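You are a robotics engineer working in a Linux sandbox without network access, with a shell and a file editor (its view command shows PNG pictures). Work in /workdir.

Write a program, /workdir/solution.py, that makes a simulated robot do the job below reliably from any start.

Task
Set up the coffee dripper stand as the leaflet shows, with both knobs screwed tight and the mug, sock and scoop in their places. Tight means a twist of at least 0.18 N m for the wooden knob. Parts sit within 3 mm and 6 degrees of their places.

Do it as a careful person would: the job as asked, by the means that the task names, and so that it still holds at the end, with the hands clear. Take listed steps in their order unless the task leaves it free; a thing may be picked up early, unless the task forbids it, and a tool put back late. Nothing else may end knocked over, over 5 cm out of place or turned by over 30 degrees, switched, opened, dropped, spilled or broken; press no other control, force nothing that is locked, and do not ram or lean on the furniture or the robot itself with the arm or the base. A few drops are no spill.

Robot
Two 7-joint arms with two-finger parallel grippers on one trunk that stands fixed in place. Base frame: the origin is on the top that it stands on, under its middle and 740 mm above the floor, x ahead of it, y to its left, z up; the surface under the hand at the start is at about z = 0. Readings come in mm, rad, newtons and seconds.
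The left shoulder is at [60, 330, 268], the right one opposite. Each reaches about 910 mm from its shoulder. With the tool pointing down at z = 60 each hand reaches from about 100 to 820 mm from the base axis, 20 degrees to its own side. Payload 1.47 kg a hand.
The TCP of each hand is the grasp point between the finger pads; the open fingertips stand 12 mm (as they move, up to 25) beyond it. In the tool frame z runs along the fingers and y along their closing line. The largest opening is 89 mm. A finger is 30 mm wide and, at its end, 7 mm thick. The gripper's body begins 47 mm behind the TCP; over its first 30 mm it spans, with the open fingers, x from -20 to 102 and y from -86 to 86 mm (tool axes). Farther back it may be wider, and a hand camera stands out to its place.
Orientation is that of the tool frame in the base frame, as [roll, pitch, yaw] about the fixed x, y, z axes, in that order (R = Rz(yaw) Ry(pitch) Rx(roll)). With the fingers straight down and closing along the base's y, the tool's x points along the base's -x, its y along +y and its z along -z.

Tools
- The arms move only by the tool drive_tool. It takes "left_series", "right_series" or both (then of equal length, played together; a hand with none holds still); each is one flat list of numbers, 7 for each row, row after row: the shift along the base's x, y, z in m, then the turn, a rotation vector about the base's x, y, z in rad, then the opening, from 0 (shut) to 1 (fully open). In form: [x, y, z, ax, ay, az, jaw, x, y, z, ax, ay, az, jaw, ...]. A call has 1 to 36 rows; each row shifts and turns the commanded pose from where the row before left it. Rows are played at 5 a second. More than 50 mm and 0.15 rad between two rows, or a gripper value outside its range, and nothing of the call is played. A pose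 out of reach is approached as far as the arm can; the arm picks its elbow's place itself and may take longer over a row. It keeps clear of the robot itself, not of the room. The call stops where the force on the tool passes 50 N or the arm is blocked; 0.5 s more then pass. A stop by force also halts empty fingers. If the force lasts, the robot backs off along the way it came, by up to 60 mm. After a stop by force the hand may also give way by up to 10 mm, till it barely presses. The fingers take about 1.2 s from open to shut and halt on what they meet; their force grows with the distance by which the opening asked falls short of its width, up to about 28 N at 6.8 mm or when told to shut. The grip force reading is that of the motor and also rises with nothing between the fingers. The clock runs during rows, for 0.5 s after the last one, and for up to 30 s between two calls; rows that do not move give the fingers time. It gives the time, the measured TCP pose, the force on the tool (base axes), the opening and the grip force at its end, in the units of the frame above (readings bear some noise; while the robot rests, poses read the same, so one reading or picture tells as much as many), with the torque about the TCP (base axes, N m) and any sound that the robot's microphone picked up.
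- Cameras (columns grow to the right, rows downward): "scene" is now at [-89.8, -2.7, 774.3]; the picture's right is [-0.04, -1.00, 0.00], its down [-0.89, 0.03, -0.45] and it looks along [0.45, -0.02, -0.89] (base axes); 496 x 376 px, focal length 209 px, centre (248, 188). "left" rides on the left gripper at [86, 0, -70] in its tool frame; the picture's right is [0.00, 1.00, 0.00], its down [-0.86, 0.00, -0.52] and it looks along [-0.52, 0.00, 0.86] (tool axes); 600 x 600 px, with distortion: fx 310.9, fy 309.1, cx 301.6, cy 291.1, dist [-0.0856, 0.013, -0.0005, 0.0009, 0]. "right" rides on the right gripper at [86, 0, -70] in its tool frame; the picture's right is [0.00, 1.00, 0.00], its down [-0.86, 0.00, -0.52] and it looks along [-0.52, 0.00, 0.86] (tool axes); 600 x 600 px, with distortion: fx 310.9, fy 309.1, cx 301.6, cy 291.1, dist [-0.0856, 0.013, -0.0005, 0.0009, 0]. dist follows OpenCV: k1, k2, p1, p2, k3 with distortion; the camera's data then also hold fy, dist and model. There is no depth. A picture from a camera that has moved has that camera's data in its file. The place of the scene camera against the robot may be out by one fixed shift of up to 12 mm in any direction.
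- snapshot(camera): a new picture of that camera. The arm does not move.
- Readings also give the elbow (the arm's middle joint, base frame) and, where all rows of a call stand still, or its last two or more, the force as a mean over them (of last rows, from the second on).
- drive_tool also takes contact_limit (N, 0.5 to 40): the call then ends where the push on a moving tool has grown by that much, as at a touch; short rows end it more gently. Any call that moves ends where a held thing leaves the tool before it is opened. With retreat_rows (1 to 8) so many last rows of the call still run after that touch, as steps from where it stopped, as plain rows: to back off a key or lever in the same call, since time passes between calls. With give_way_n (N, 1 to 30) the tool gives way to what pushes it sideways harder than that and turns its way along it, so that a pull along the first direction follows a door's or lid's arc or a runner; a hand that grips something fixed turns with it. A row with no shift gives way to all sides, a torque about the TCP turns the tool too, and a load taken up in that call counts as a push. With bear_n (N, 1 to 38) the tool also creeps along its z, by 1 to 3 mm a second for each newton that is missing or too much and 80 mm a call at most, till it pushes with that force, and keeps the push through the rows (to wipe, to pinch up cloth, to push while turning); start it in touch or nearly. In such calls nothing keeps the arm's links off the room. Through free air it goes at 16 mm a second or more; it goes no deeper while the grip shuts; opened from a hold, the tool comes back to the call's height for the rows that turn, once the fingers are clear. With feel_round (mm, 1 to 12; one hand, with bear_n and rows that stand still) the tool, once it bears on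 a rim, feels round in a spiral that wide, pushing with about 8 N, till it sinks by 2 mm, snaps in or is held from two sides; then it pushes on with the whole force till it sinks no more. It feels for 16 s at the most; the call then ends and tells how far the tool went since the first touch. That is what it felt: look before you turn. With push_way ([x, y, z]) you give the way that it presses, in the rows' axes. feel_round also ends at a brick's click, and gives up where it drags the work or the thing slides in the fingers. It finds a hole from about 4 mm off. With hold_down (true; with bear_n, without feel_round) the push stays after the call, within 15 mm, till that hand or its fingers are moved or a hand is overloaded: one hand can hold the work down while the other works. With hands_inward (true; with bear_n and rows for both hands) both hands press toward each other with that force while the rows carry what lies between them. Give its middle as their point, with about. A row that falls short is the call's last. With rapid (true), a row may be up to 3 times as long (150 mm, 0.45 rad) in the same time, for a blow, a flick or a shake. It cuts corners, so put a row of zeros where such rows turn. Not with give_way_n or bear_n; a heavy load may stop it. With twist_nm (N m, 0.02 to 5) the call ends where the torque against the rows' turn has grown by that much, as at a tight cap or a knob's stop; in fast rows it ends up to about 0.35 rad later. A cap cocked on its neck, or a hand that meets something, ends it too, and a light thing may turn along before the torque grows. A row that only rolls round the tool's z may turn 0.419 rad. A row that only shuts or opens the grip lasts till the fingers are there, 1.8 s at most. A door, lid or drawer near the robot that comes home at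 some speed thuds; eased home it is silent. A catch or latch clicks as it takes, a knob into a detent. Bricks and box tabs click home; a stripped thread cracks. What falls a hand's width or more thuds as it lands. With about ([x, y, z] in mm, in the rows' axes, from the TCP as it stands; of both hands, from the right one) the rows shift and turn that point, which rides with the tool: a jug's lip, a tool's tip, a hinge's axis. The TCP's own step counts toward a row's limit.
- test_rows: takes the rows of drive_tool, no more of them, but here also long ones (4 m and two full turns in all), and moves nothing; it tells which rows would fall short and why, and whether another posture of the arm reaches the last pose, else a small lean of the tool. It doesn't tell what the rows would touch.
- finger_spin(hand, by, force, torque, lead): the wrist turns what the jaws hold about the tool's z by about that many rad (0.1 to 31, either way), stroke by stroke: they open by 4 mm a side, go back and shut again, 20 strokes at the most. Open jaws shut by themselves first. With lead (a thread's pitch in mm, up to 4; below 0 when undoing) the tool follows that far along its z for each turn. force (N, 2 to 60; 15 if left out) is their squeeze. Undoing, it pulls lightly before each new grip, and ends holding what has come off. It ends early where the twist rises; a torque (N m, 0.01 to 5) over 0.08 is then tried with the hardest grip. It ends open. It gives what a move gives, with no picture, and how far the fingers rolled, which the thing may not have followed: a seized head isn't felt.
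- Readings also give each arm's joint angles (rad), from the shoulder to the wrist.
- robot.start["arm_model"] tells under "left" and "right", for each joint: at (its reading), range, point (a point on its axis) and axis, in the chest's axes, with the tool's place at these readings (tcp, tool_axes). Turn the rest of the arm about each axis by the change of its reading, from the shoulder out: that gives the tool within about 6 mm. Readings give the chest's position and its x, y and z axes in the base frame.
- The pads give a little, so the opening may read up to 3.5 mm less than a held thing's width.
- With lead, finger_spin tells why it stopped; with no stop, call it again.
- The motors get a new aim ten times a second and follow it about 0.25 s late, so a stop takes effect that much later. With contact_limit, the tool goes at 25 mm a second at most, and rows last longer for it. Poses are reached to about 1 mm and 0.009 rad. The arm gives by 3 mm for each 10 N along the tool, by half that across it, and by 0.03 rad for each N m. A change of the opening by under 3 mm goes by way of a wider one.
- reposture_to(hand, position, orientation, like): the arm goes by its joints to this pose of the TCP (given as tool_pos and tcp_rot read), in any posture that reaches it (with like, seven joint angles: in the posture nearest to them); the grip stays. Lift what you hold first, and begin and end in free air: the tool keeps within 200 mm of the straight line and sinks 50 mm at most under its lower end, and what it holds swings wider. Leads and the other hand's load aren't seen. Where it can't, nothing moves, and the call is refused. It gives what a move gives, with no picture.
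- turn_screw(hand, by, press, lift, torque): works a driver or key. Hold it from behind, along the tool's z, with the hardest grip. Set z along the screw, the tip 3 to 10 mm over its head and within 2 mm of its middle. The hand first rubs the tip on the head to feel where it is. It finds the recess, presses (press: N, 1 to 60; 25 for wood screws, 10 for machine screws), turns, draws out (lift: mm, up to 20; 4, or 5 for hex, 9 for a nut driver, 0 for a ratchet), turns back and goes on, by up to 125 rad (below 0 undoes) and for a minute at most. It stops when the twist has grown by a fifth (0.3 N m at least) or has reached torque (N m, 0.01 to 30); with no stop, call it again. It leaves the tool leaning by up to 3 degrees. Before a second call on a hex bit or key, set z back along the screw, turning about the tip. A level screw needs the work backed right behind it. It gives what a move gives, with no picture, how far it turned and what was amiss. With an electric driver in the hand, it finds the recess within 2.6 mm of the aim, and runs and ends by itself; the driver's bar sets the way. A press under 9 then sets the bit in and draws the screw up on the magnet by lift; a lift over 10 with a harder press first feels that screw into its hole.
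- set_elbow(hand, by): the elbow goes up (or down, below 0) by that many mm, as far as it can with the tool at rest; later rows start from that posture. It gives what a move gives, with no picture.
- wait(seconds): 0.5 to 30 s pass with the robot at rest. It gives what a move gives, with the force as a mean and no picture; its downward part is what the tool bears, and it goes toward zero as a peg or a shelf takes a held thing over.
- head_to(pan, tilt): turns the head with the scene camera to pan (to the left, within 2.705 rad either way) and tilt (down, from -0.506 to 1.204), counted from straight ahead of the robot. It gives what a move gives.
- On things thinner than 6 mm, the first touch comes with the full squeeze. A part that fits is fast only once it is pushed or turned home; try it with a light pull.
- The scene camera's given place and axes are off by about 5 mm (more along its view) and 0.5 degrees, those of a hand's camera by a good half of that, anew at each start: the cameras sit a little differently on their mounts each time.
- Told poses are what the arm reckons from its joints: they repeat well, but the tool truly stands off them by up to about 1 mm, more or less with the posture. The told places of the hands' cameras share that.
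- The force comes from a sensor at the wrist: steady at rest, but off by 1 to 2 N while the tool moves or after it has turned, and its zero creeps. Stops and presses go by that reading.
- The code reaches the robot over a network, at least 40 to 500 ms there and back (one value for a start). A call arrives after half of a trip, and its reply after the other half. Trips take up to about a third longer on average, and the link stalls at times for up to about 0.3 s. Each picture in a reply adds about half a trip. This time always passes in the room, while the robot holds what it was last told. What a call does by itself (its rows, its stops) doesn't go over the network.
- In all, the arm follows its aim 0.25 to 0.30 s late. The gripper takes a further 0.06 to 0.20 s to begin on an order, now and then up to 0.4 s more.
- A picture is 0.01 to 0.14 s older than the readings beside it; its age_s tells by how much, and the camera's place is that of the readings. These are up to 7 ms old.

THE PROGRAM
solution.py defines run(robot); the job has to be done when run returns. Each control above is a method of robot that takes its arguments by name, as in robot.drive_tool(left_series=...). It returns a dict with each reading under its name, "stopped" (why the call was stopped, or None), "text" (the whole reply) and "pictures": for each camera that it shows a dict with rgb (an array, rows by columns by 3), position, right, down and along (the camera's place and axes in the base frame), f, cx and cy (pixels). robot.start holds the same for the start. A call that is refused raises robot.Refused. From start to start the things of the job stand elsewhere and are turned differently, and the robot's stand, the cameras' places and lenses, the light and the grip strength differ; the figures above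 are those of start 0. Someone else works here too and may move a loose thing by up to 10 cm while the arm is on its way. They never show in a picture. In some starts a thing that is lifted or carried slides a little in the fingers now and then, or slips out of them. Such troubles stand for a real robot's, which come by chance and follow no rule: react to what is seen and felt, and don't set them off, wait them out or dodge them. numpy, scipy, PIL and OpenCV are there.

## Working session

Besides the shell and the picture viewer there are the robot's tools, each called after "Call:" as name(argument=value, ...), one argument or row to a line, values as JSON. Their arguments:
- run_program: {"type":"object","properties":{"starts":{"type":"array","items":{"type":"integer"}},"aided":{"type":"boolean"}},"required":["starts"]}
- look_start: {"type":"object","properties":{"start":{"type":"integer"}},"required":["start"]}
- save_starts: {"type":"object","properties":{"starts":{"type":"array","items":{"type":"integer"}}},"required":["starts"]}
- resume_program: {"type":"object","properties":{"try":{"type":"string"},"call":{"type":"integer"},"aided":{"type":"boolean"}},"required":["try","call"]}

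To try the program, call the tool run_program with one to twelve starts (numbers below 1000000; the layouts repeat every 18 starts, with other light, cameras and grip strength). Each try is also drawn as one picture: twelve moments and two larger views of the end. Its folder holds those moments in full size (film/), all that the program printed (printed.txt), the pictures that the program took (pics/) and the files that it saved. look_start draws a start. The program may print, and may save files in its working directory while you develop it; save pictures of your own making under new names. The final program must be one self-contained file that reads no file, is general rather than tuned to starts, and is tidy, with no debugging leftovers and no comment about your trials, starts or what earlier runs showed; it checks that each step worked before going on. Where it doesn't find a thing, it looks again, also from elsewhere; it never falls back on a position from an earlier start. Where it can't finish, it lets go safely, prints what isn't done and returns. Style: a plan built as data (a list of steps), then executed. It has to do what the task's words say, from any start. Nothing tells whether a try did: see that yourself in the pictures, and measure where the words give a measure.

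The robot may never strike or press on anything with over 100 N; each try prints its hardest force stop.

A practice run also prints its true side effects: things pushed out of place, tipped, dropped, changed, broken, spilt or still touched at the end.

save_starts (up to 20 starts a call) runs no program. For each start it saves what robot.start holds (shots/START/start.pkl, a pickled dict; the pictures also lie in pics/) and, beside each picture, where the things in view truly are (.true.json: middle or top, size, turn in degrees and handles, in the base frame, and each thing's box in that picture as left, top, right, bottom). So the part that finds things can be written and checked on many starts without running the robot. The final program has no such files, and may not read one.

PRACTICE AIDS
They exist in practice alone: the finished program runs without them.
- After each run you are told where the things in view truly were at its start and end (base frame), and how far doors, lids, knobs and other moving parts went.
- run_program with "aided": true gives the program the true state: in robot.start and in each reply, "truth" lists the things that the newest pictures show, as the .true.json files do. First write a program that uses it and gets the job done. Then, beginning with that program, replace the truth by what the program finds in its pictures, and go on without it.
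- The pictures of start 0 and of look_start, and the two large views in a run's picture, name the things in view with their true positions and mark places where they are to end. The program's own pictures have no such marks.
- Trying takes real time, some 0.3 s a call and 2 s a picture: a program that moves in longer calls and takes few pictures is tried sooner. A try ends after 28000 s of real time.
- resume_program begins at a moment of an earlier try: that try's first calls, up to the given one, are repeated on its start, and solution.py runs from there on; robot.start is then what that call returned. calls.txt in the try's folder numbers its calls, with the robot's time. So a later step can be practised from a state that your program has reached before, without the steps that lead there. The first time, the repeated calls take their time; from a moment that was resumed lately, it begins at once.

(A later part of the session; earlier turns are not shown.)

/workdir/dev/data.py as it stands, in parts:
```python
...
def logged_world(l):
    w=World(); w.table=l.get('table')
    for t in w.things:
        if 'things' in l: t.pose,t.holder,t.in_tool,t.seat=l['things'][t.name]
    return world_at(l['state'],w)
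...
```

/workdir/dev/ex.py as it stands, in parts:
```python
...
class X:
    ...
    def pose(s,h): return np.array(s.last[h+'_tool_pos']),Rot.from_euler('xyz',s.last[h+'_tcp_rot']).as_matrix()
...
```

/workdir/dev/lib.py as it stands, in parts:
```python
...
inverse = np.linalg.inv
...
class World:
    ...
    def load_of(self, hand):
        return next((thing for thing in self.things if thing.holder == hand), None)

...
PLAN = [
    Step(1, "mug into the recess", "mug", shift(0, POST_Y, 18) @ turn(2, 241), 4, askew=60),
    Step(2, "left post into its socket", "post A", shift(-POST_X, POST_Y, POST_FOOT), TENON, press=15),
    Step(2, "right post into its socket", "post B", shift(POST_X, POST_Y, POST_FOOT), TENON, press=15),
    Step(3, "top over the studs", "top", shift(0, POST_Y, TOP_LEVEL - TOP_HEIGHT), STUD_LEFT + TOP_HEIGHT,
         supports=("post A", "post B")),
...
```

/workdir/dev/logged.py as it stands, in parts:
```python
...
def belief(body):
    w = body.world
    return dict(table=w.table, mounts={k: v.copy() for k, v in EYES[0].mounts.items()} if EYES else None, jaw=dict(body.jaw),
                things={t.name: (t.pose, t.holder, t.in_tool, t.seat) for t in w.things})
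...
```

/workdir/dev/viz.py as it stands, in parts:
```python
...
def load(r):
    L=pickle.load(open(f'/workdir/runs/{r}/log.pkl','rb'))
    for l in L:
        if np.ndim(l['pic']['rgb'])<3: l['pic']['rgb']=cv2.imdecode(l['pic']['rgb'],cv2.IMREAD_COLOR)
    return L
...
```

```bash
cd /workdir/dev; export OMP_NUM_THREADS=1 OPENBLAS_NUM_THREADS=1; cat > lows.py <<'E'
from data import *
def lows(pattern,shape):
    for f in sorted(glob.glob(f'/workdir/runs/{pattern}/belief.pkl')):
        B=pickle.load(open(f,'rb')); line=''; last=-9
        for k in B:
            c,a=B[k]['next']
            if c=='drive_tool' and 'lower' in B[k]['stack'] and k+1 in B and ('contact_limit' in a or 'bear_n' in a):
                w=logged_world(B[k+1]); h='left' if 'left_series' in a else 'right'; t=w.load_of(h)
                if t is None or t.shape is not shape: continue
                st=next(s for s in PLAN if s.part==t.name); off=inverse(w['base'].pose@st.seat)@t.pose
                if k-last>8: line+='\n%s %d %s %s tool z %s:'%(f.split('/')[3][-3:],k+1,t.name,h[0],(inverse(w['base'].pose)@w.tool[h])[:3,2].round(1))
                last=k; line+=' %s(%.1f %.1f|%.1f)'%('B' if 'bear_n' in a else '',*off[:3,3])
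        print(line,end='')
if __name__=='__main__': lows(sys.argv[1],globals()[sys.argv[2]])
E
python3 lows.py '018_*' POST; python3 lows.py '018_*' SCOOP;  python3 lows.py '018_*' TOP
```

```text
126 189 post A l tool z [ 0. -1.  0.]: (-0.2 -0.9|1.2) B(-0.1 -0.8|1.1)
126 225 post B l tool z [ 0.  -1.  -0.3]: (0.5 0.2|0.2) B(0.2 0.2|0.1)
127 144 post B l tool z [ 0.1 -1.   0. ]: (0.5 0.1|16.0) (1.4 -0.4|13.7) (-1.2 -1.3|15.8) (-1.0 0.7|15.8) (1.3 -0.3|12.7)
127 178 post B l tool z [-1. -0.  0.]: (0.4 0.2|1.1) B(-0.6 0.3|0.7)
127 220 post A l tool z [-0. -1.  0.]: (0.1 0.1|15.2) (0.4 1.1|15.1) (-0.4 -0.7|13.7) (-1.1 0.5|14.9) (0.8 -0.8|14.9)
127 266 post A l tool z [ 0. -1.  0.]: (-0.9 -0.1|13.7) (1.3 1.2|15.1) (-0.8 -0.5|0.4) B(-0.7 -1.4|0.1)
128 166 post A l tool z [-0. -1.  0.]: (-0.4 -0.4|0.4) B(-0.2 -0.4|0.3)
128 204 post B l tool z [-0. -1.  0.]: (-0.7 -0.7|14.6) (1.1 0.3|-0.3) B(1.2 0.2|-0.3)
129 104 post B l tool z [ 1.   0.  -0.2]: (0.3 -0.4|1.1) B(1.7 -0.5|0.9)
129 143 post A l tool z [ 1.  0. -0.]: (0.0 -0.3|0.8) B(1.3 -0.1|0.3)
130 97 post A l tool z [1. 0. 0.]: (-0.1 0.4|0.9) B(0.3 0.8|0.7)
130 130 post B r tool z [-0. -1.  0.]: (0.5 -0.5|13.7) (0.1 0.5|14.5) (1.0 -0.3|0.8) B(0.8 -0.7|0.4)
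131 120 post A l tool z [ 0.   1.  -0.3]: (0.4 0.0|-0.4) B(0.5 0.1|-0.4)
131 154 post B l tool z [-0.1  1.  -0.3]: (0.3 0.0|6.0) B(0.7 0.6|-0.4)
132 136 post B l tool z [-1.  0.  0.]: (0.1 0.5|0.9) B(-0.5 0.5|0.8)
132 177 post A l tool z [ 1.  -0.1 -0.3]: (-0.7 -0.3|13.7) (-0.2 -0.1|14.8) (-0.6 -0.3|13.4) (0.6 1.5|15.0) (-0.5 -0.4|13.6)
132 216 post A l tool z [ 1.  -0.  -0.3]: (-0.1 -0.7|14.8) (0.8 -0.7|14.8) (0.1 0.9|-0.0) B(0.1 0.6|-0.3)
133 125 post A l tool z [0. 1. 0.]: (-0.4 0.1|0.1) B(-0.3 -0.0|-0.1)
133 165 post B l tool z [-0.  1.  0.]: (0.2 0.4|-0.6) B(0.6 0.4|-0.8)
134 111 post A l tool z [ 0.  1. -0.]: (-0.7 0.0|15.5) (-1.8 -0.6|0.7) B(-2.0 -0.4|0.5)
134 154 post B l tool z [-0.   1.  -0.3]: (0.2 0.1|0.4) B(0.3 0.1|0.4)
135 143 post A r tool z [ 0.  -1.  -0.3]: (-1.0 -0.2|0.2) B(-1.3 -0.7|0.1)
135 203 post B r tool z [ 0.  -1.  -0.1]: (0.9 -0.5|13.6) (-1.7 0.3|15.4) (0.9 -0.6|13.6) (-0.4 -0.8|15.5) (-0.1 1.4|15.5)
135 240 post B r tool z [ 0.  -1.  -0.1]: (0.0 0.5|14.8) (-1.0 -0.4|15.0) (1.4 -0.7|-0.2) B(1.1 -1.0|-0.2)
136 184 post A l tool z [0. 1. 0.]: (-0.6 0.3|0.8) B(-0.6 0.5|0.8)
136 217 post B l tool z [-0. -1. -0.]: (0.4 -0.2|0.2) B(0.8 -0.9|0.1)
137 107 post B l tool z [-1.  -0.1 -0. ]: (0.4 1.3|12.9) (1.3 -1.0|13.7) (0.1 0.7|16.0) (1.2 0.1|1.9) B(1.0 -0.2|0.9)
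137 165 post A l tool z [1. 0. 0.]: (-0.3 -0.6|14.1) (0.4 -0.7|14.2) (-0.1 1.4|15.9) (0.8 1.0|15.6) (0.1 -0.7|14.0)
137 191 post A l tool z [1. 0. 0.]: (-0.1 -0.2|16.3) (0.3 -0.7|16.3) (-0.7 1.3|16.3) (1.0 1.8|16.2) (-1.4 -0.7|15.8) (0.3 0.2|16.6) (1.2 -0.4|16.7) (-0.7 0.4|16.8) (0.8 0.6|16.7) (-1.0 -0.1|16.7)
137 275 post A r tool z [-0.  -1.  -0.3]: (-0.1 -0.4|13.9) (0.2 -0.8|14.5) (-0.5 0.2|0.8) B(0.1 0.1|1.2)
126 621 scoop r tool z [-0.4  0.7 -0.5]: (0.9 0.1|15.9) (-1.1 0.2|15.8) (1.3 -1.1|16.0) (-0.8 -0.7|16.2) (1.4 1.1|16.0)
127 605 scoop l tool z [-0.8  0.5 -0.3]: (-0.1 -0.3|18.7) (-0.0 0.8|18.3) (-0.4 -0.9|18.1) (-1.4 -0.0|17.8) (1.1 -0.9|17.5)
127 638 scoop l tool z [-0.8  0.5 -0.3]: (0.4 0.2|18.8) (0.2 1.5|18.0) (-0.4 -0.8|17.7) (-1.2 0.6|17.2) (0.6 0.2|17.1)
127 691 scoop l tool z [-0.6  0.6 -0.6]: (0.3 -0.2|0.5)
128 601 scoop l tool z [-0.8  0.5 -0.4]: (0.2 0.8|-0.2)
129 511 scoop r tool z [ 0.5  0.9 -0. ]: (-0.5 0.5|15.6) (0.3 -0.5|15.1) (-0.7 0.9|14.3) (2.3 0.9|13.6) (-0.3 -1.3|12.5)
129 557 scoop r tool z [0.2 1.  0. ]: (2.1 0.9|6.2) (1.2 0.1|6.0) (-1.7 1.2|9.9) (1.4 1.4|5.9) (-0.4 0.9|6.3)
129 601 scoop r tool z [ 0.3  1.  -0. ]: (0.5 0.0|-0.1)
129 667 scoop r tool z [ 0.4  0.9 -0.3]: (1.2 0.2|0.9)
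131 498 scoop l tool z [-0.7  0.7  0. ]: (-0.7 -0.5|1.4)
132 581 scoop l tool z [-0.9 -0.2 -0.3]: (-0.6 0.1|-0.0)
133 498 scoop l tool z [-0.7  0.7  0. ]: (-0.6 -0.3|15.7) (1.2 0.1|-0.2)
134 471 scoop l tool z [-0.5  0.9  0. ]: (-0.1 0.9|0.3)
136 566 scoop l tool z [ 0.7  0.7 -0. ]: (-0.1 0.7|1.9)
137 620 scoop l tool z [-0.8  0.2 -0.6]: (-0.7 -0.2|16.6) (0.0 -0.5|16.7) (-1.1 1.4|16.6) (0.3 1.2|16.6) (-0.7 -1.5|16.7)
137 654 scoop l tool z [-0.8  0.2 -0.6]: (0.4 0.3|17.0) (-0.2 -1.1|16.6) (-0.4 -0.4|16.6) (0.5 0.5|16.3) (-0.9 -0.2|16.4)
137 707 scoop l tool z [-0.5  0.4 -0.8]: (-0.9 0.0|17.2) (0.4 -1.3|17.2) (-0.1 0.5|17.0) (0.9 0.6|17.1) (-1.5 -0.8|16.9)
137 740 scoop l tool z [-0.5  0.4 -0.8]: (1.2 -0.6|0.9)
126 262 top r tool z [-0.3 -0.  -1. ]: (-0.4 -1.8|0.3)
127 314 top l tool z [ 0.  0. -1.]: (0.0 0.2|1.0)
128 244 top l tool z [ 0.  0. -1.]: (0.2 0.8|0.6)
129 179 top l tool z [ 0.  0. -1.]: (0.1 -0.2|0.2)
130 174 top l tool z [ 0. -0. -1.]: (0.2 0.0|0.5)
131 197 top r tool z [ 0.3  0.  -1. ]: (-0.9 1.0|-0.9)
132 270 top l tool z [ 0. -0. -1.]: (0.0 -0.9|0.1)
133 205 top l tool z [-0. -0. -1.]: (-0.3 1.0|0.1)
134 190 top l tool z [ 0.  0. -1.]: (-0.6 -0.1|0.5)
135 287 top l tool z [ 0.  0. -1.]: (0.1 0.1|0.7)
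136 251 top l tool z [ 0.  0. -1.]: (0.6 -0.4|0.3)
137 326 top l tool z [ 0.  0. -1.]: (0.4 -1.0|1.0)
```

```bash
cd /workdir; for s in 127 129 137 128; do echo "--- $s"; sed -n '/== scoop/,$p' runs/018_start$s/trace.txt | grep -v "== scoop\|slow travel" | cut -c1-170; done
```

```text
--- 127
 580 1300    loose scoop 1 0.96/136 belief [536.3 105.3   9.1] -70/87 true [536.0, 105.0, 9.0] -71/86
 580 1300   leg scoop ('left', True, np.float64(9.9)) cpu 3
 584 1310    still scoop True [5.2 3.3] belief [535.8 104.3  10.9] -70/90 true [536.0, 105.0, 9.0] -71/86
 588 1316    still scoop True [1.8 1.9] belief [536.2 104.3  10.9] -71/88 true [536.0, 105.0, 9.0] -71/86
 589 1319    grip left 33.9 34
 598 1359    on stand scoop 1 0.80/149 [   3.3   47.9    3.9 -120.2] belief [219.7 120.2 108.9] 167/4 true [221.0, 119.0, 107.0] 168/2
 623 1396    lower False [ 1.1 -1.1 20.1]
 624 1397   TROUBLE the scoop did not go in
 624 1397   leg scoop ('left', True, np.float64(10.7)) cpu 7
 627 1411   TROUBLE the left arm cannot get there with the scoop
 627 1411   leg scoop ('left', True, np.float64(12.1)) cpu 6
 631 1426    on stand scoop 1 0.80/138 [   3.8   46.4    2.4 -119.5] belief [216.5 120.1 107.4] 168/2 true [218.0, 120.0, 105.0] 168/6
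 658 1479    lower False [-0.7 -1.9 20.5]
 659 1480   TROUBLE the scoop did not go in
 659 1480   leg scoop ('left', True, np.float64(13.9)) cpu 7
 662 1494   TROUBLE the left arm cannot get there with the scoop
 662 1494   leg scoop ('left', False, np.float64(13.6)) cpu 7
 668 1516    loose scoop 1 1.00/128 belief [258.5  -7.4  11. ] 84/86 true [259.0, -8.0, 9.0] 84/86
 668 1516   leg scoop ('left', True, np.float64(9.9)) cpu 3
 671 1523    still scoop True [1.5 3.3] belief [258.5  -7.1   9.5] 84/89 true [259.0, -8.0, 9.0] 84/86
 674 1528    still scoop True [0.8 1. ] belief [259.1  -7.1  11. ] 84/88 true [259.0, -8.0, 9.0] 84/86
 675 1530    grip left 33.9 34
 688 1556    on stand scoop 3 0.79/432 [   6.3   44.8    2.2 -133.2] belief [220.2 122.7 106. ] 154/2 true [220.0, 122.0, 105.0] 150/3
 691 1564    lower True [ 0.3 -0.4  0.5]
 693 1564    on stand scoop 2 0.80/225 [   0.7    0.9    0.6 -134.1] belief [218.9 118.7  62.1] 153/0 true [219.0, 117.0, 62.0] 149/0
 700 1583    on stand scoop 2 0.87/158 [   1.2    1.1    0.8 -136.8] belief [218.8 117.5  62.3] 150/1 true [219.0, 117.0, 62.0] 149/0
 700 1583   checked scoop False [   0.     0.     0.  -136.8]
 700 1583    adjust scoop [  0.  136.8]
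 708 1600    still scoop True [0.5 0.1] belief [219.  116.8  61.2] 150/0 true [219.0, 117.0, 62.0] 149/0
 721 1630    on stand scoop 2 0.99/106 [  0.5   0.1   0.8 -75.2] belief [219.5 117.2  61.3] -148/1 true [219.0, 117.0, 62.0] -149/0
 721 1630   checked scoop False [  0.    0.    0.  -75.2]
 721 1630    adjust scoop [ 0.  75.2]
 729 1651    still scoop True [0.6 0. ] belief [218.7 116.8  61.2] -148/0 true [219.0, 117.0, 62.0] -149/0
 741 1676    on stand scoop 2 0.92/120 [  0.9   1.1   6.6 -14.9] belief [223.8 118.1  61.9] -88/6 true [224.0, 117.0, 62.0] -88/7
 741 1676   checked scoop False [  0.9   1.1   6.6 -14.9]
 741 1676    adjust scoop [ 1.4 16.3]
 750 1700    still scoop True [1.6 0.2] belief [223.  119.5  61.9] -88/6 true [224.0, 117.0, 62.0] -88/7
 761 1725    on stand scoop 2 0.98/135 [ 0.5 -0.2  0.7  0.1] belief [217.9 118.8  61. ] -74/1 true [217.0, 118.0, 62.0] -71/0
 761 1725   checked scoop True [0.  0.  0.  0.1]
 761 1725 == review
 769 1744    on stand mug 3 0.74/119 [ 1.6 -1.7  1.7  4. ] belief [234.3 197.4  49.5] 171/1 true [233.0, 198.0, 51.0] 167/0
 769 1744   checked mug True [0. 0. 0. 4.]
 769 1744    on stand post A 3 1.00/199 [  0.4  -0.2   0.1 -91.8] belief [225.9 261.5 118. ] -166/0 true [225.0, 261.0, 118.0] 104/0
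 769 1744   checked post A True [  0.   -0.    0.  -91.8]
 769 1744    on stand post B 3 0.98/206 [  1.1  -0.2   0.4 177.8] belief [264.5 130.5 117.7] 104/0 true [263.0, 131.0, 118.0] 14/0
 769 1744   checked post B True [  0.    0.    0.  177.8]
 769 1744    on stand top 3 0.77/277 [0.6 0.  0.3 0. ] belief [245.5 196.3 214.1] -73/1 true [244.0, 196.0, 214.0] -73/0
 769 1744   checked top True [0. 0. 0. 0.]
 769 1744    on stand knob A 3 0.91/57 [  1.4  -1.    0.5 -59.5] belief [226.6 261.9 232.7] -133/1 true [225.0, 261.0, 233.0] -125/0
 769 1744   checked knob A True [  0.    0.    0.  -59.5]
 769 1744    on stand knob B 3 0.85/54 [  0.2  -1.1   0.4 -59.8] belief [264.2 131.  232.3] -134/1 true [263.0, 131.0, 233.0] 151/0
 769 1744   checked knob B True [  0.    0.    0.  -59.8]
 769 1744    on stand sock 3 0.87/268 [ 0.8 -1.   1.   0.5] belief [217.  188.5 188.5] -73/1 true [216.0, 188.0, 189.0] -73/0
 769 1744   checked sock True [ 0.  -0.   0.   0.5]
 769 1744    on stand scoop 3 0.99/112 [ 0.8 -0.8  0.2  3.4] belief [217.  117.9  60.4] -70/0 true [217.0, 118.0, 62.0] -71/0
 769 1744   checked scoop True [0.  0.  0.  3.4]
 771 1769 VERDICT mug [ 0 -1  0] t0 y-0; post A [ 0 -1  0] t0; post B [0 0 0] t0; top [0 0 0] t0; knob A [ 0 -1  0] t0; knob B [0 0 0] t0; sock [0 0 0] t0 y1; scoop [2 0 
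--- 129
 481 1009    loose scoop 1 1.00/133 belief [349.2 222.7  10.4] -64/87 true [350.0, 222.0, 9.0] -64/86
 481 1009   leg scoop ('right', True, np.float64(10.1)) cpu 3
 489 1026    still scoop True [0.4 0.4] belief [349.7 222.6  10.8] -64/86 true [350.0, 222.0, 9.0] -64/86
 492 1030    still scoop True [1.6 0.7] belief [351.  222.9   9.4] -64/87 true [350.0, 222.0, 9.0] -64/86
 493 1032    grip right 34.0 34
 504 1052    on stand scoop 3 0.88/338 [  7.9  46.9   5.1 149.3] belief [507.3 102.3 108.4] -168/5 true [507.0, 104.0, 108.0] -167/5
 535 1095    lower False [-1.1 -1.1 19.7]
 536 1096   TROUBLE the scoop did not go in
 536 1096   leg scoop ('right', True, np.float64(9.5)) cpu 3
 543 1113    on stand scoop 3 0.94/296 [ 17.4  48.1   9.8 179. ] belief [507.1  95.  109.1] -138/10 true [507.0, 96.0, 110.0] -137/10
 543 1113   TROUBLE the scoop has shifted in the fingers
 543 1113   leg scoop ('right', True, np.float64(9.2)) cpu 3
 550 1131    on stand scoop 3 0.93/338 [  0.1  45.9   0.3 165.4] belief [509.9 101.2 107.7] -152/0 true [510.0, 102.0, 107.0] -151/0
 583 1180    lower False [-0.4 -1.3 19.7]
 584 1181   TROUBLE the scoop did not go in
 584 1181   leg scoop ('right', True, np.float64(12.2)) cpu 6
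 590 1194    on stand scoop 3 0.93/341 [  4.3  38.4   3.8 165.2] belief [510.9 102.5 100. ] -152/4 true [511.0, 103.0, 100.0] -151/3
 590 1194   TROUBLE the scoop has shifted in the fingers
 590 1194   leg scoop ('right', True, np.float64(12.2)) cpu 7
 597 1215    on stand scoop 3 0.93/324 [  0.5  45.4   0.1 165.9] belief [509.2 101.  107.2] -152/0 true [510.0, 102.0, 107.0] -151/0
 601 1225    lower True [ 0.2  0.5 -0. ]
 603 1225    on stand scoop 2 0.98/163 [  0.9  -0.7   0.3 164.9] belief [510.2 102.4  61. ] -153/0 true [510.0, 103.0, 62.0] -152/0
 610 1239    on stand scoop 2 0.98/149 [  1.5  -0.7   0.9 164.6] belief [510.1 102.7  61.1] -153/1 true [510.0, 103.0, 62.0] -152/0
 610 1239   checked scoop False [  0.    0.    0.  164.6]
 610 1239    adjust scoop [  0.  164.6]
 614 1251    still scoop True [0.2 0.3] belief [509.8 102.3  61.8] -153/0 true [510.0, 103.0, 62.0] -152/0
 627 1277    on stand scoop 2 0.93/141 [  2.    0.2   0.9 111.4] belief [510.9 103.5  62. ] 153/1 true [511.0, 104.0, 62.0] 153/0
 627 1277   checked scoop False [  0.    0.    0.  111.4]
 627 1277    adjust scoop [  0.  111.4]
 630 1286    still scoop True [2.5 0.1] belief [509.  105.   61.8] 154/0 true [511.0, 104.0, 62.0] 153/0
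 643 1310    on stand scoop 2 0.90/153 [ 5.5  0.6  3.1 67.8] belief [509.8 104.6  62.3] 110/3 true [510.0, 103.0, 62.0] 111/0
 643 1310   TROUBLE the scoop does not sit well
 645 1315    loose scoop 1 0.98/61 belief [510.5 103.3  60.9] 111/3 true [510.0, 103.0, 62.0] 111/0
 645 1315   leg scoop ('right', True, np.float64(9.1)) cpu 3
 649 1326    still scoop True [4.3 4.8] belief [509.9 104.4  58.3] 111/3 true [510.0, 103.0, 62.0] 111/0
 652 1330    still scoop True [3.5 1.7] belief [511.7 102.1  61.3] 110/1 true [510.0, 103.0, 62.0] 111/0
 653 1332    grip right 9.7 10
 662 1349    on stand scoop 3 0.84/281 [ 3.2 46.3  1.3 46.9] belief [509.4 103.3 108. ] 89/1 true [510.0, 104.0, 107.0] 90/1
 667 1360    lower True [0.6 1.  0.9]
 669 1360    on stand scoop 2 0.90/169 [ 1.3  0.9  1.  46.7] belief [510.1 102.7  62.7] 89/1 true [510.0, 103.0, 62.0] 88/0
 676 1375    on stand scoop 2 0.91/116 [ 1.1 -0.2  1.1 45.3] belief [510.7 102.5  61.6] 88/1 true [510.0, 103.0, 62.0] 88/0
 676 1375   checked scoop False [ 0.  -0.   0.  45.3]
 676 1375    adjust scoop [ 0.  45.3]
 679 1384    still scoop True [3.  0.1] belief [509.7 105.6  61.8] 88/0 true [510.0, 103.0, 62.0] 88/0
 690 1405    on stand scoop 2 0.81/153 [3.3 0.5 2.  9. ] belief [511.6 103.5  62.3] 51/2 true [511.0, 104.0, 62.0] 51/0
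 690 1405   checked scoop False [0. 0. 0. 9.]
 690 1405    adjust scoop [0. 9.]
 694 1415    still scoop True [1.  0.1] belief [511.4 102.9  61.8] 51/0 true [511.0, 104.0, 62.0] 51/0
 705 1434    on stand scoop 2 0.94/123 [ 2.3 -0.1  1.3  0.4] belief [511.4 103.9  61.7] 43/1 true [511.0, 104.0, 62.0] 43/0
 705 1434   checked scoop True [ 0.  -0.   0.   0.4]
 705 1434 == review
 711 1449    on stand mug 3 0.81/151 [ 1.3 -1.5  0.9  2.1] belief [431.7  83.2  49.9] -75/1 true [432.0, 82.0, 51.0] -74/0
 711 1449   checked mug True [0.  0.  0.  2.1]
 711 1449    on stand post A 3 0.96/228 [ 1.   0.5  0.2 -3.3] belief [376.9  47.9 118.6] 39/0 true [377.0, 48.0, 118.0] -50/0
 711 1449   checked post A True [ 0.   0.   0.  -3.3]
 711 1449    on stand post B 3 0.97/193 [ 0.6 -0.   0.3 -1.8] belief [478.7 139.8 118.2] 40/0 true [478.0, 140.0, 118.0] -51/0
 711 1449   checked post B True [ 0.   0.   0.  -1.8]
 711 1449    on stand top 3 0.81/280 [   0.8    0.4    0.1 -179.7] belief [427.3  94.1 214.6] -138/0 true [427.0, 94.0, 214.0] -138/0
 711 1449   checked top True [   0.     0.     0.  -179.7]
 711 1449    on stand knob A 3 0.74/53 [  0.5  -0.7   0.7 -60.2] belief [377.6  48.1 232.9] -18/1 true [377.0, 48.0, 233.0] -96/0
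 711 1449   checked knob A True [  0.    0.    0.  -60.2]
 711 1449    on stand knob B 3 0.89/76 [  1.4  -0.6   0.6 -59.9] belief [479.1 140.4 233.2] -18/1 true [478.0, 140.0, 233.0] -27/0
 711 1449   checked knob B True [  0.   -0.    0.  -59.9]
 711 1449    on stand sock 3 0.93/271 [ 1.7 -0.8  0.5 -0. ] belief [445.6  73.2 188.6] 42/1 true [445.0, 73.0, 189.0] 42/0
 711 1449   checked sock True [ 0.  0.  0. -0.]
 711 1449    on stand scoop 3 0.94/140 [ 1.9 -0.4  0.7  0.1] belief [511.7 104.5  61.5] 42/1 true [511.0, 104.0, 62.0] 43/0
 711 1449   checked scoop True [0.  0.  0.  0.1]
 713 1472 VERDICT mug [ 2 -1  0] t0 y3; post A [0 0 0] t0; post B [0 1 0] t0; top [-1  0  0] t0; knob A [0 0 0] t0; knob B [0 1 0] t0; sock [-2  1  0] t0 y0; scoop [0 1 0
--- 137
 597 1078    loose scoop 1 0.99/129 belief [568.4 213.9  10.5] 106/86 true [568.0, 213.0, 9.0] 106/86
 597 1078   leg scoop ('left', True, np.float64(10.9)) cpu 7
 600 1090    still scoop True [1.9 3.6] belief [567.7 212.5   8.7] 106/89 true [568.0, 213.0, 9.0] 106/86
 603 1093    still scoop True [1.1 3.5] belief [568.1 212.6  10.5] 106/88 true [568.0, 213.0, 9.0] 106/86
 604 1095    grip left 34.0 34
 613 1110    on stand scoop 3 0.91/226 [   1.3   45.4    0.6 -105.9] belief [535.1  60.6 106.8] -49/1 true [535.0, 60.0, 106.0] -49/2
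 642 1144    lower False [-0.1 -1.4 20.2]
 643 1146   TROUBLE the scoop did not go in
 643 1146   leg scoop ('left', True, np.float64(12.8)) cpu 6
 650 1160    on stand scoop 3 0.89/224 [   1.7   46.     0.8 -106. ] belief [535.1  61.  107.5] -49/1 true [536.0, 60.0, 106.0] -48/2
 675 1189    lower False [ 0.1 -0.8 20.6]
 676 1190   TROUBLE the scoop did not go in
 676 1190   leg scoop ('left', False, np.float64(13.7)) cpu 7
 685 1214    loose scoop 1 1.00/128 belief [339.3 113.4   9.9] -41/86 true [340.0, 112.0, 9.0] -41/86
 685 1214   leg scoop ('left', True, np.float64(10.3)) cpu 3
 687 1219    still scoop True [1.4 0.4] belief [338.7 112.8  10.9] -41/86 true [340.0, 112.0, 9.0] -41/86
 692 1225    still scoop True [0.9 1.5] belief [339.4 113.1   9.5] -41/88 true [340.0, 112.0, 9.0] -41/86
 693 1227    grip left 34.0 34
 704 1247    on stand scoop 3 0.91/270 [   3.6   45.8    1.9 -118.5] belief [535.3  58.6 107.2] -61/2 true [536.0, 58.0, 106.0] -60/2
 726 1273    lower False [ 0.1 -1.2 19.9]
 727 1274   TROUBLE the scoop did not go in
 727 1274   leg scoop ('left', True, np.float64(11.7)) cpu 6
 734 1288    on stand scoop 3 0.94/311 [   2.4   45.     1.2 -118.4] belief [533.9  60.  106.5] -61/1 true [534.0, 59.0, 106.0] -62/1
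 740 1300    lower True [0.4 0.8 1. ]
 742 1300    on stand scoop 2 0.90/162 [   1.2    0.6    0.4 -120. ] belief [535.5  61.1  62.1] -63/0 true [536.0, 60.0, 62.0] -64/0
 748 1311    on stand scoop 2 0.92/145 [   2.1    1.1    0.5 -118.1] belief [536.5  61.2  62.6] -61/0 true [537.0, 60.0, 62.0] -63/0
 748 1311   checked scoop False [   0.     0.     0.  -118.1]
 748 1311    adjust scoop [  0.  118.1]
 753 1323    still scoop True [2.8 0.2] belief [536.4  62.4  61.5] -61/0 true [537.0, 60.0, 62.0] -63/0
 767 1348    on stand scoop 2 0.99/144 [  1.6   0.3   0.4 -98. ] belief [536.7  60.7  61.8] -41/0 true [537.0, 61.0, 62.0] -41/0
 767 1348   checked scoop False [  0.   0.   0. -98.]
 767 1348    adjust scoop [ 0. 98.]
 770 1356    still scoop True [2.3 0.3] belief [536.5  61.7  61.5] -41/0 true [537.0, 61.0, 62.0] -41/0
 782 1381    on stand scoop 2 0.86/143 [  3.   -0.1   1.3 -76.3] belief [538.3  61.3  61.4] -19/1 true [537.0, 61.0, 62.0] -20/0
 782 1381   checked scoop False [  0.    0.    0.  -76.3]
 782 1381    adjust scoop [ 0.  76.3]
 785 1390    still scoop True [2.  0.4] belief [536.9  61.6  61.5] -19/0 true [537.0, 61.0, 62.0] -20/0
 796 1411    on stand scoop 2 0.90/145 [  2.5   0.2   0.9 -54.9] belief [537.9  60.8  61.7] 2/1 true [537.0, 61.0, 62.0] 3/0
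 796 1411   checked scoop False [  0.    0.    0.  -54.9]
 796 1411    adjust scoop [ 0.  54.9]
 799 1416    still scoop True [1.2 0.5] belief [538.   60.3  61.5] 3/0 true [537.0, 61.0, 62.0] 3/0
 809 1432    on stand scoop 2 0.89/148 [  2.8   0.2   1.1 -37.3] belief [538.   60.9  61.7] 20/1 true [537.0, 61.0, 62.0] 20/0
 809 1432   checked scoop False [  0.    0.    0.  -37.3]
 809 1432    adjust scoop [ 0.  37.3]
 812 1441    still scoop True [2.  0.4] belief [537.1  61.4  61.5] 20/0 true [537.0, 61.0, 62.0] 20/0
 823 1460    on stand scoop 2 0.86/147 [  2.7   0.1   0.9 -15.9] belief [538.2  61.1  61.6] 41/1 true [537.0, 61.0, 62.0] 41/0
 823 1460   checked scoop False [  0.    0.    0.  -15.9]
 823 1460    adjust scoop [ 0.  15.9]
 826 1469    still scoop True [1.8 0.3] belief [537.   61.3  61.6] 42/0 true [537.0, 61.0, 62.0] 41/0
 839 1490    on stand scoop 2 0.76/145 [2.1 0.1 0.8 1.6] belief [538.2  60.5  61.6] 59/1 true [537.0, 61.0, 62.0] 58/0
 839 1490   checked scoop True [0.  0.  0.  1.6]
 839 1490 == review
 846 1501    on stand mug 3 0.75/182 [ 1.9 -1.   2.7  2.9] belief [464.7  19.8  50.4] -59/3 true [465.0, 20.0, 51.0] -61/0
 846 1501   checked mug True [0.  0.  0.  2.9]
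 846 1501    on stand post A 3 0.87/172 [  1.    0.5   0.1 -96.6] belief [422.9 -26.6 118.6] -40/0 true [422.0, -27.0, 118.0] -125/0
 846 1501   checked post A True [  0.    0.    0.  -96.6]
 846 1501    on stand post B 3 0.97/182 [  1.5   0.1   0.2 174.8] belief [497.2  87.8 118.2] -128/0 true [496.0, 87.0, 118.0] 144/0
 846 1501   checked post B True [  0.    0.    0.  174.8]
 846 1501    on stand top 3 0.75/295 [   0.8    0.5    0.2 -179.5] belief [459.5  29.7 214.6] -123/0 true [459.0, 30.0, 214.0] -123/0
 846 1501   checked top True [   0.     0.     0.  -179.5]
 846 1501    on stand knob A 3 0.69/54 [ 0.9 -1.1  0.2 -5.3] belief [422.2 -27.5 232.5] 52/0 true [422.0, -27.0, 233.0] 22/0
 846 1501   checked knob A True [ 0.   0.   0.  -5.3]
 846 1501    on stand knob B 3 0.69/54 [ 0.  -1.   0.5  8.1] belief [497.1  87.5 232.6] 65/0 true [496.0, 87.0, 233.0] 122/0
 846 1501   checked knob B True [0.  0.  0.  8.1]
 846 1501    on stand sock 3 0.87/268 [ 1.6 -0.5  0.7 -0.1] belief [483.8  15.2 188.9] 57/1 true [483.0, 15.0, 189.0] 57/0
 846 1501   checked sock True [ 0.   0.   0.  -0.1]
 846 1501    on stand scoop 3 0.85/110 [ 1.8 -0.2  0.6  1.8] belief [538.2  61.6  61.3] 59/1 true [537.0, 61.0, 62.0] 58/0
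 846 1501   checked scoop True [0.  0.  0.  1.8]
 848 1523 VERDICT mug [1 0 0] t0 y1; post A [0 0 0] t0; post B [0 0 0] t0; top [0 0 0] t0; knob A [0 0 0] t0; knob B [0 0 0] t0; sock [0 1 0] t0 y0; scoop [0 1 0] t0 y1
--- 128
 558 1126    loose scoop 1 1.00/134 belief [545.2   6.   10.4] -126/86 true [545.0, 7.0, 9.0] -126/86
 558 1126   leg scoop ('left', True, np.float64(9.8)) cpu 3
 565 1140    still scoop True [3.9 3.5] belief [545.5   8.   10.5] -126/89 true [545.0, 7.0, 9.0] -126/86
 568 1144    still scoop True [1.2 1.3] belief [546.    7.8  10.7] -126/88 true [545.0, 7.0, 9.0] -126/86
 569 1146    grip left 34.0 34
 584 1192    on stand scoop 3 0.77/270 [  13.3   45.3    7.4 -120.5] belief [266.8  46.9 106.4] 165/7 true [266.0, 47.0, 107.0] 166/8
 584 1192   TROUBLE the scoop has shifted in the fingers
 584 1192   leg scoop ('left', True, np.float64(8.8)) cpu 3
 598 1242    on stand scoop 3 0.90/325 [   1.7   45.6    1.2 -119.8] belief [270.5  42.4 107.1] 166/1 true [270.0, 43.0, 107.0] 167/1
 601 1248    lower True [ 0.5 -0.2 -0.3]
 603 1248    on stand scoop 2 0.90/166 [   0.7    0.6    0.6 -120. ] belief [271.3  43.   62.1] 166/1 true [271.0, 42.0, 62.0] 166/1
 610 1262    on stand scoop 2 0.80/143 [   1.1   -0.2    0.3 -121.4] belief [271.4  42.8  61.3] 164/0 true [270.0, 42.0, 62.0] 166/0
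 610 1262   checked scoop False [   0.    -0.     0.  -121.4]
 610 1262    adjust scoop [  0.  121.4]
 619 1286    still scoop True [3.9 0. ] belief [274.6  42.5  61.5] 164/0 true [270.0, 42.0, 62.0] 166/0
 633 1315    on stand scoop 2 0.91/145 [ 1.4 -0.5  0.9 -1. ] belief [272.1  42.9  61. ] -76/1 true [272.0, 42.0, 62.0] -76/0
 633 1315   checked scoop True [ 0.  0.  0. -1.]
 633 1315 == review
 641 1336    on stand mug 3 0.86/120 [ 0.6 -1.1  1.3  1. ] belief [289.3 124.4  50.1] 168/1 true [289.0, 124.0, 51.0] 168/0
 641 1336   checked mug True [0. 0. 0. 1.]
 641 1336    on stand post A 3 1.00/183 [  0.9   0.6   0.3 -91.3] belief [280.9 186.4 118.7] -166/0 true [281.0, 185.0, 118.0] 103/0
 641 1336   checked post A True [  0.    0.    0.  -91.3]
 641 1336    on stand post B 3 0.99/197 [  0.6  -0.    0.2 -91.4] belief [317.5  54.9 118.1] -166/0 true [317.0, 55.0, 118.0] 103/0
 641 1336   checked post B True [  0.    0.    0.  -91.4]
 641 1336    on stand top 3 0.83/302 [  0.8   0.1   0.2 179.9] belief [298.1 120.7 214.2] 105/0 true [298.0, 120.0, 214.0] 105/0
 641 1336   checked top True [  0.    0.    0.  179.9]
 641 1336    on stand knob A 3 0.68/25 [  0.8  -0.5   0.1 -60. ] belief [281.5 186.  233.1] -134/0 true [281.0, 185.0, 233.0] -50/0
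 641 1336   checked knob A True [  0.   0.   0. -60.]
 641 1336    on stand knob B 3 0.91/57 [  0.3  -1.1   0.2 -59.8] belief [317.5  55.  232.5] -134/0 true [317.0, 55.0, 233.0] 162/0
 641 1336   checked knob B True [  0.    0.    0.  -59.8]
 641 1336    on stand sock 3 0.91/278 [ 0.2 -0.8  0.5  0.3] belief [270.  113.1 188.4] -74/0 true [270.0, 112.0, 189.0] -74/0
 641 1336   checked sock True [0.  0.  0.  0.3]
 641 1336    on stand scoop 3 0.90/105 [ 1.  -0.9  0.3  0.3] belief [271.2  41.7  60.6] -74/0 true [272.0, 42.0, 62.0] -76/0
 641 1336   checked scoop True [0.  0.  0.  0.3]
 643 1362 VERDICT mug [1 1 0] t0 y2; post A [ 0 -1  0] t0; post B [1 0 0] t0; top [-1  0  0] t0; knob A [ 0 -1  0] t0; knob B [1 0 0] t0; sock [-1 -1  0] t0 y1; scoop [3 
```

```bash
cd /workdir; ls; wc -l src/*; cat build.py; ls dev; ls runs | tail -30
```

```text
build.py
dev
k0.py
lay.py
mont.py
pics
runs
shots
solution.py
src
start0
   228 src/10_geometry.py
   173 src/20_arm.py
   222 src/30_parts.py
   267 src/40_world.py
   191 src/50_body.py
   132 src/60_views.py
   160 src/62_search.py
   182 src/64_fit.py
   254 src/66_eyes.py
   193 src/70_planner.py
   469 src/80_work.py
  2471 total
import glob,sys
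s=''.join(open(f).read() for f in sorted(glob.glob('/workdir/src/*.py')))
open('/workdir/dev/lib.py','w').write(s)
if len(sys.argv)>1 and sys.argv[1]=='final': open('/workdir/solution.py','w').write(s)
elif len(sys.argv)>1 and sys.argv[1]!='lib': open('/workdir/solution.py','w').write(s+'\n\n'+''.join(open(f'/workdir/dev/{a}.py').read() for a in sys.argv[1:]))
__pycache__
calls.py
data.py
diag.py
ed.py
ex.py
feas.py
hit.py
hops.py
kin.py
lib.py
logged.py
lows.py
mock.py
ovl.py
plan_view.py
r_base.py
r_full.py
r_refuse.py
r_screw.py
r_survey.py
t.py
t2.py
tables.pkl
truth.pkl
viz.py
010_start68
010_start69
011_start0
011_start15
011_start5
012_start6
012_start8
013_start6
014_start6
015_start5
015_start7
016_start5
016_start7
017_start112
017_start114
017_start118
017_start121
018_start126
018_start127
018_start128
018_start129
018_start130
018_start131
018_start132
018_start133
018_start134
018_start135
018_start136
018_start137
019_start0
```

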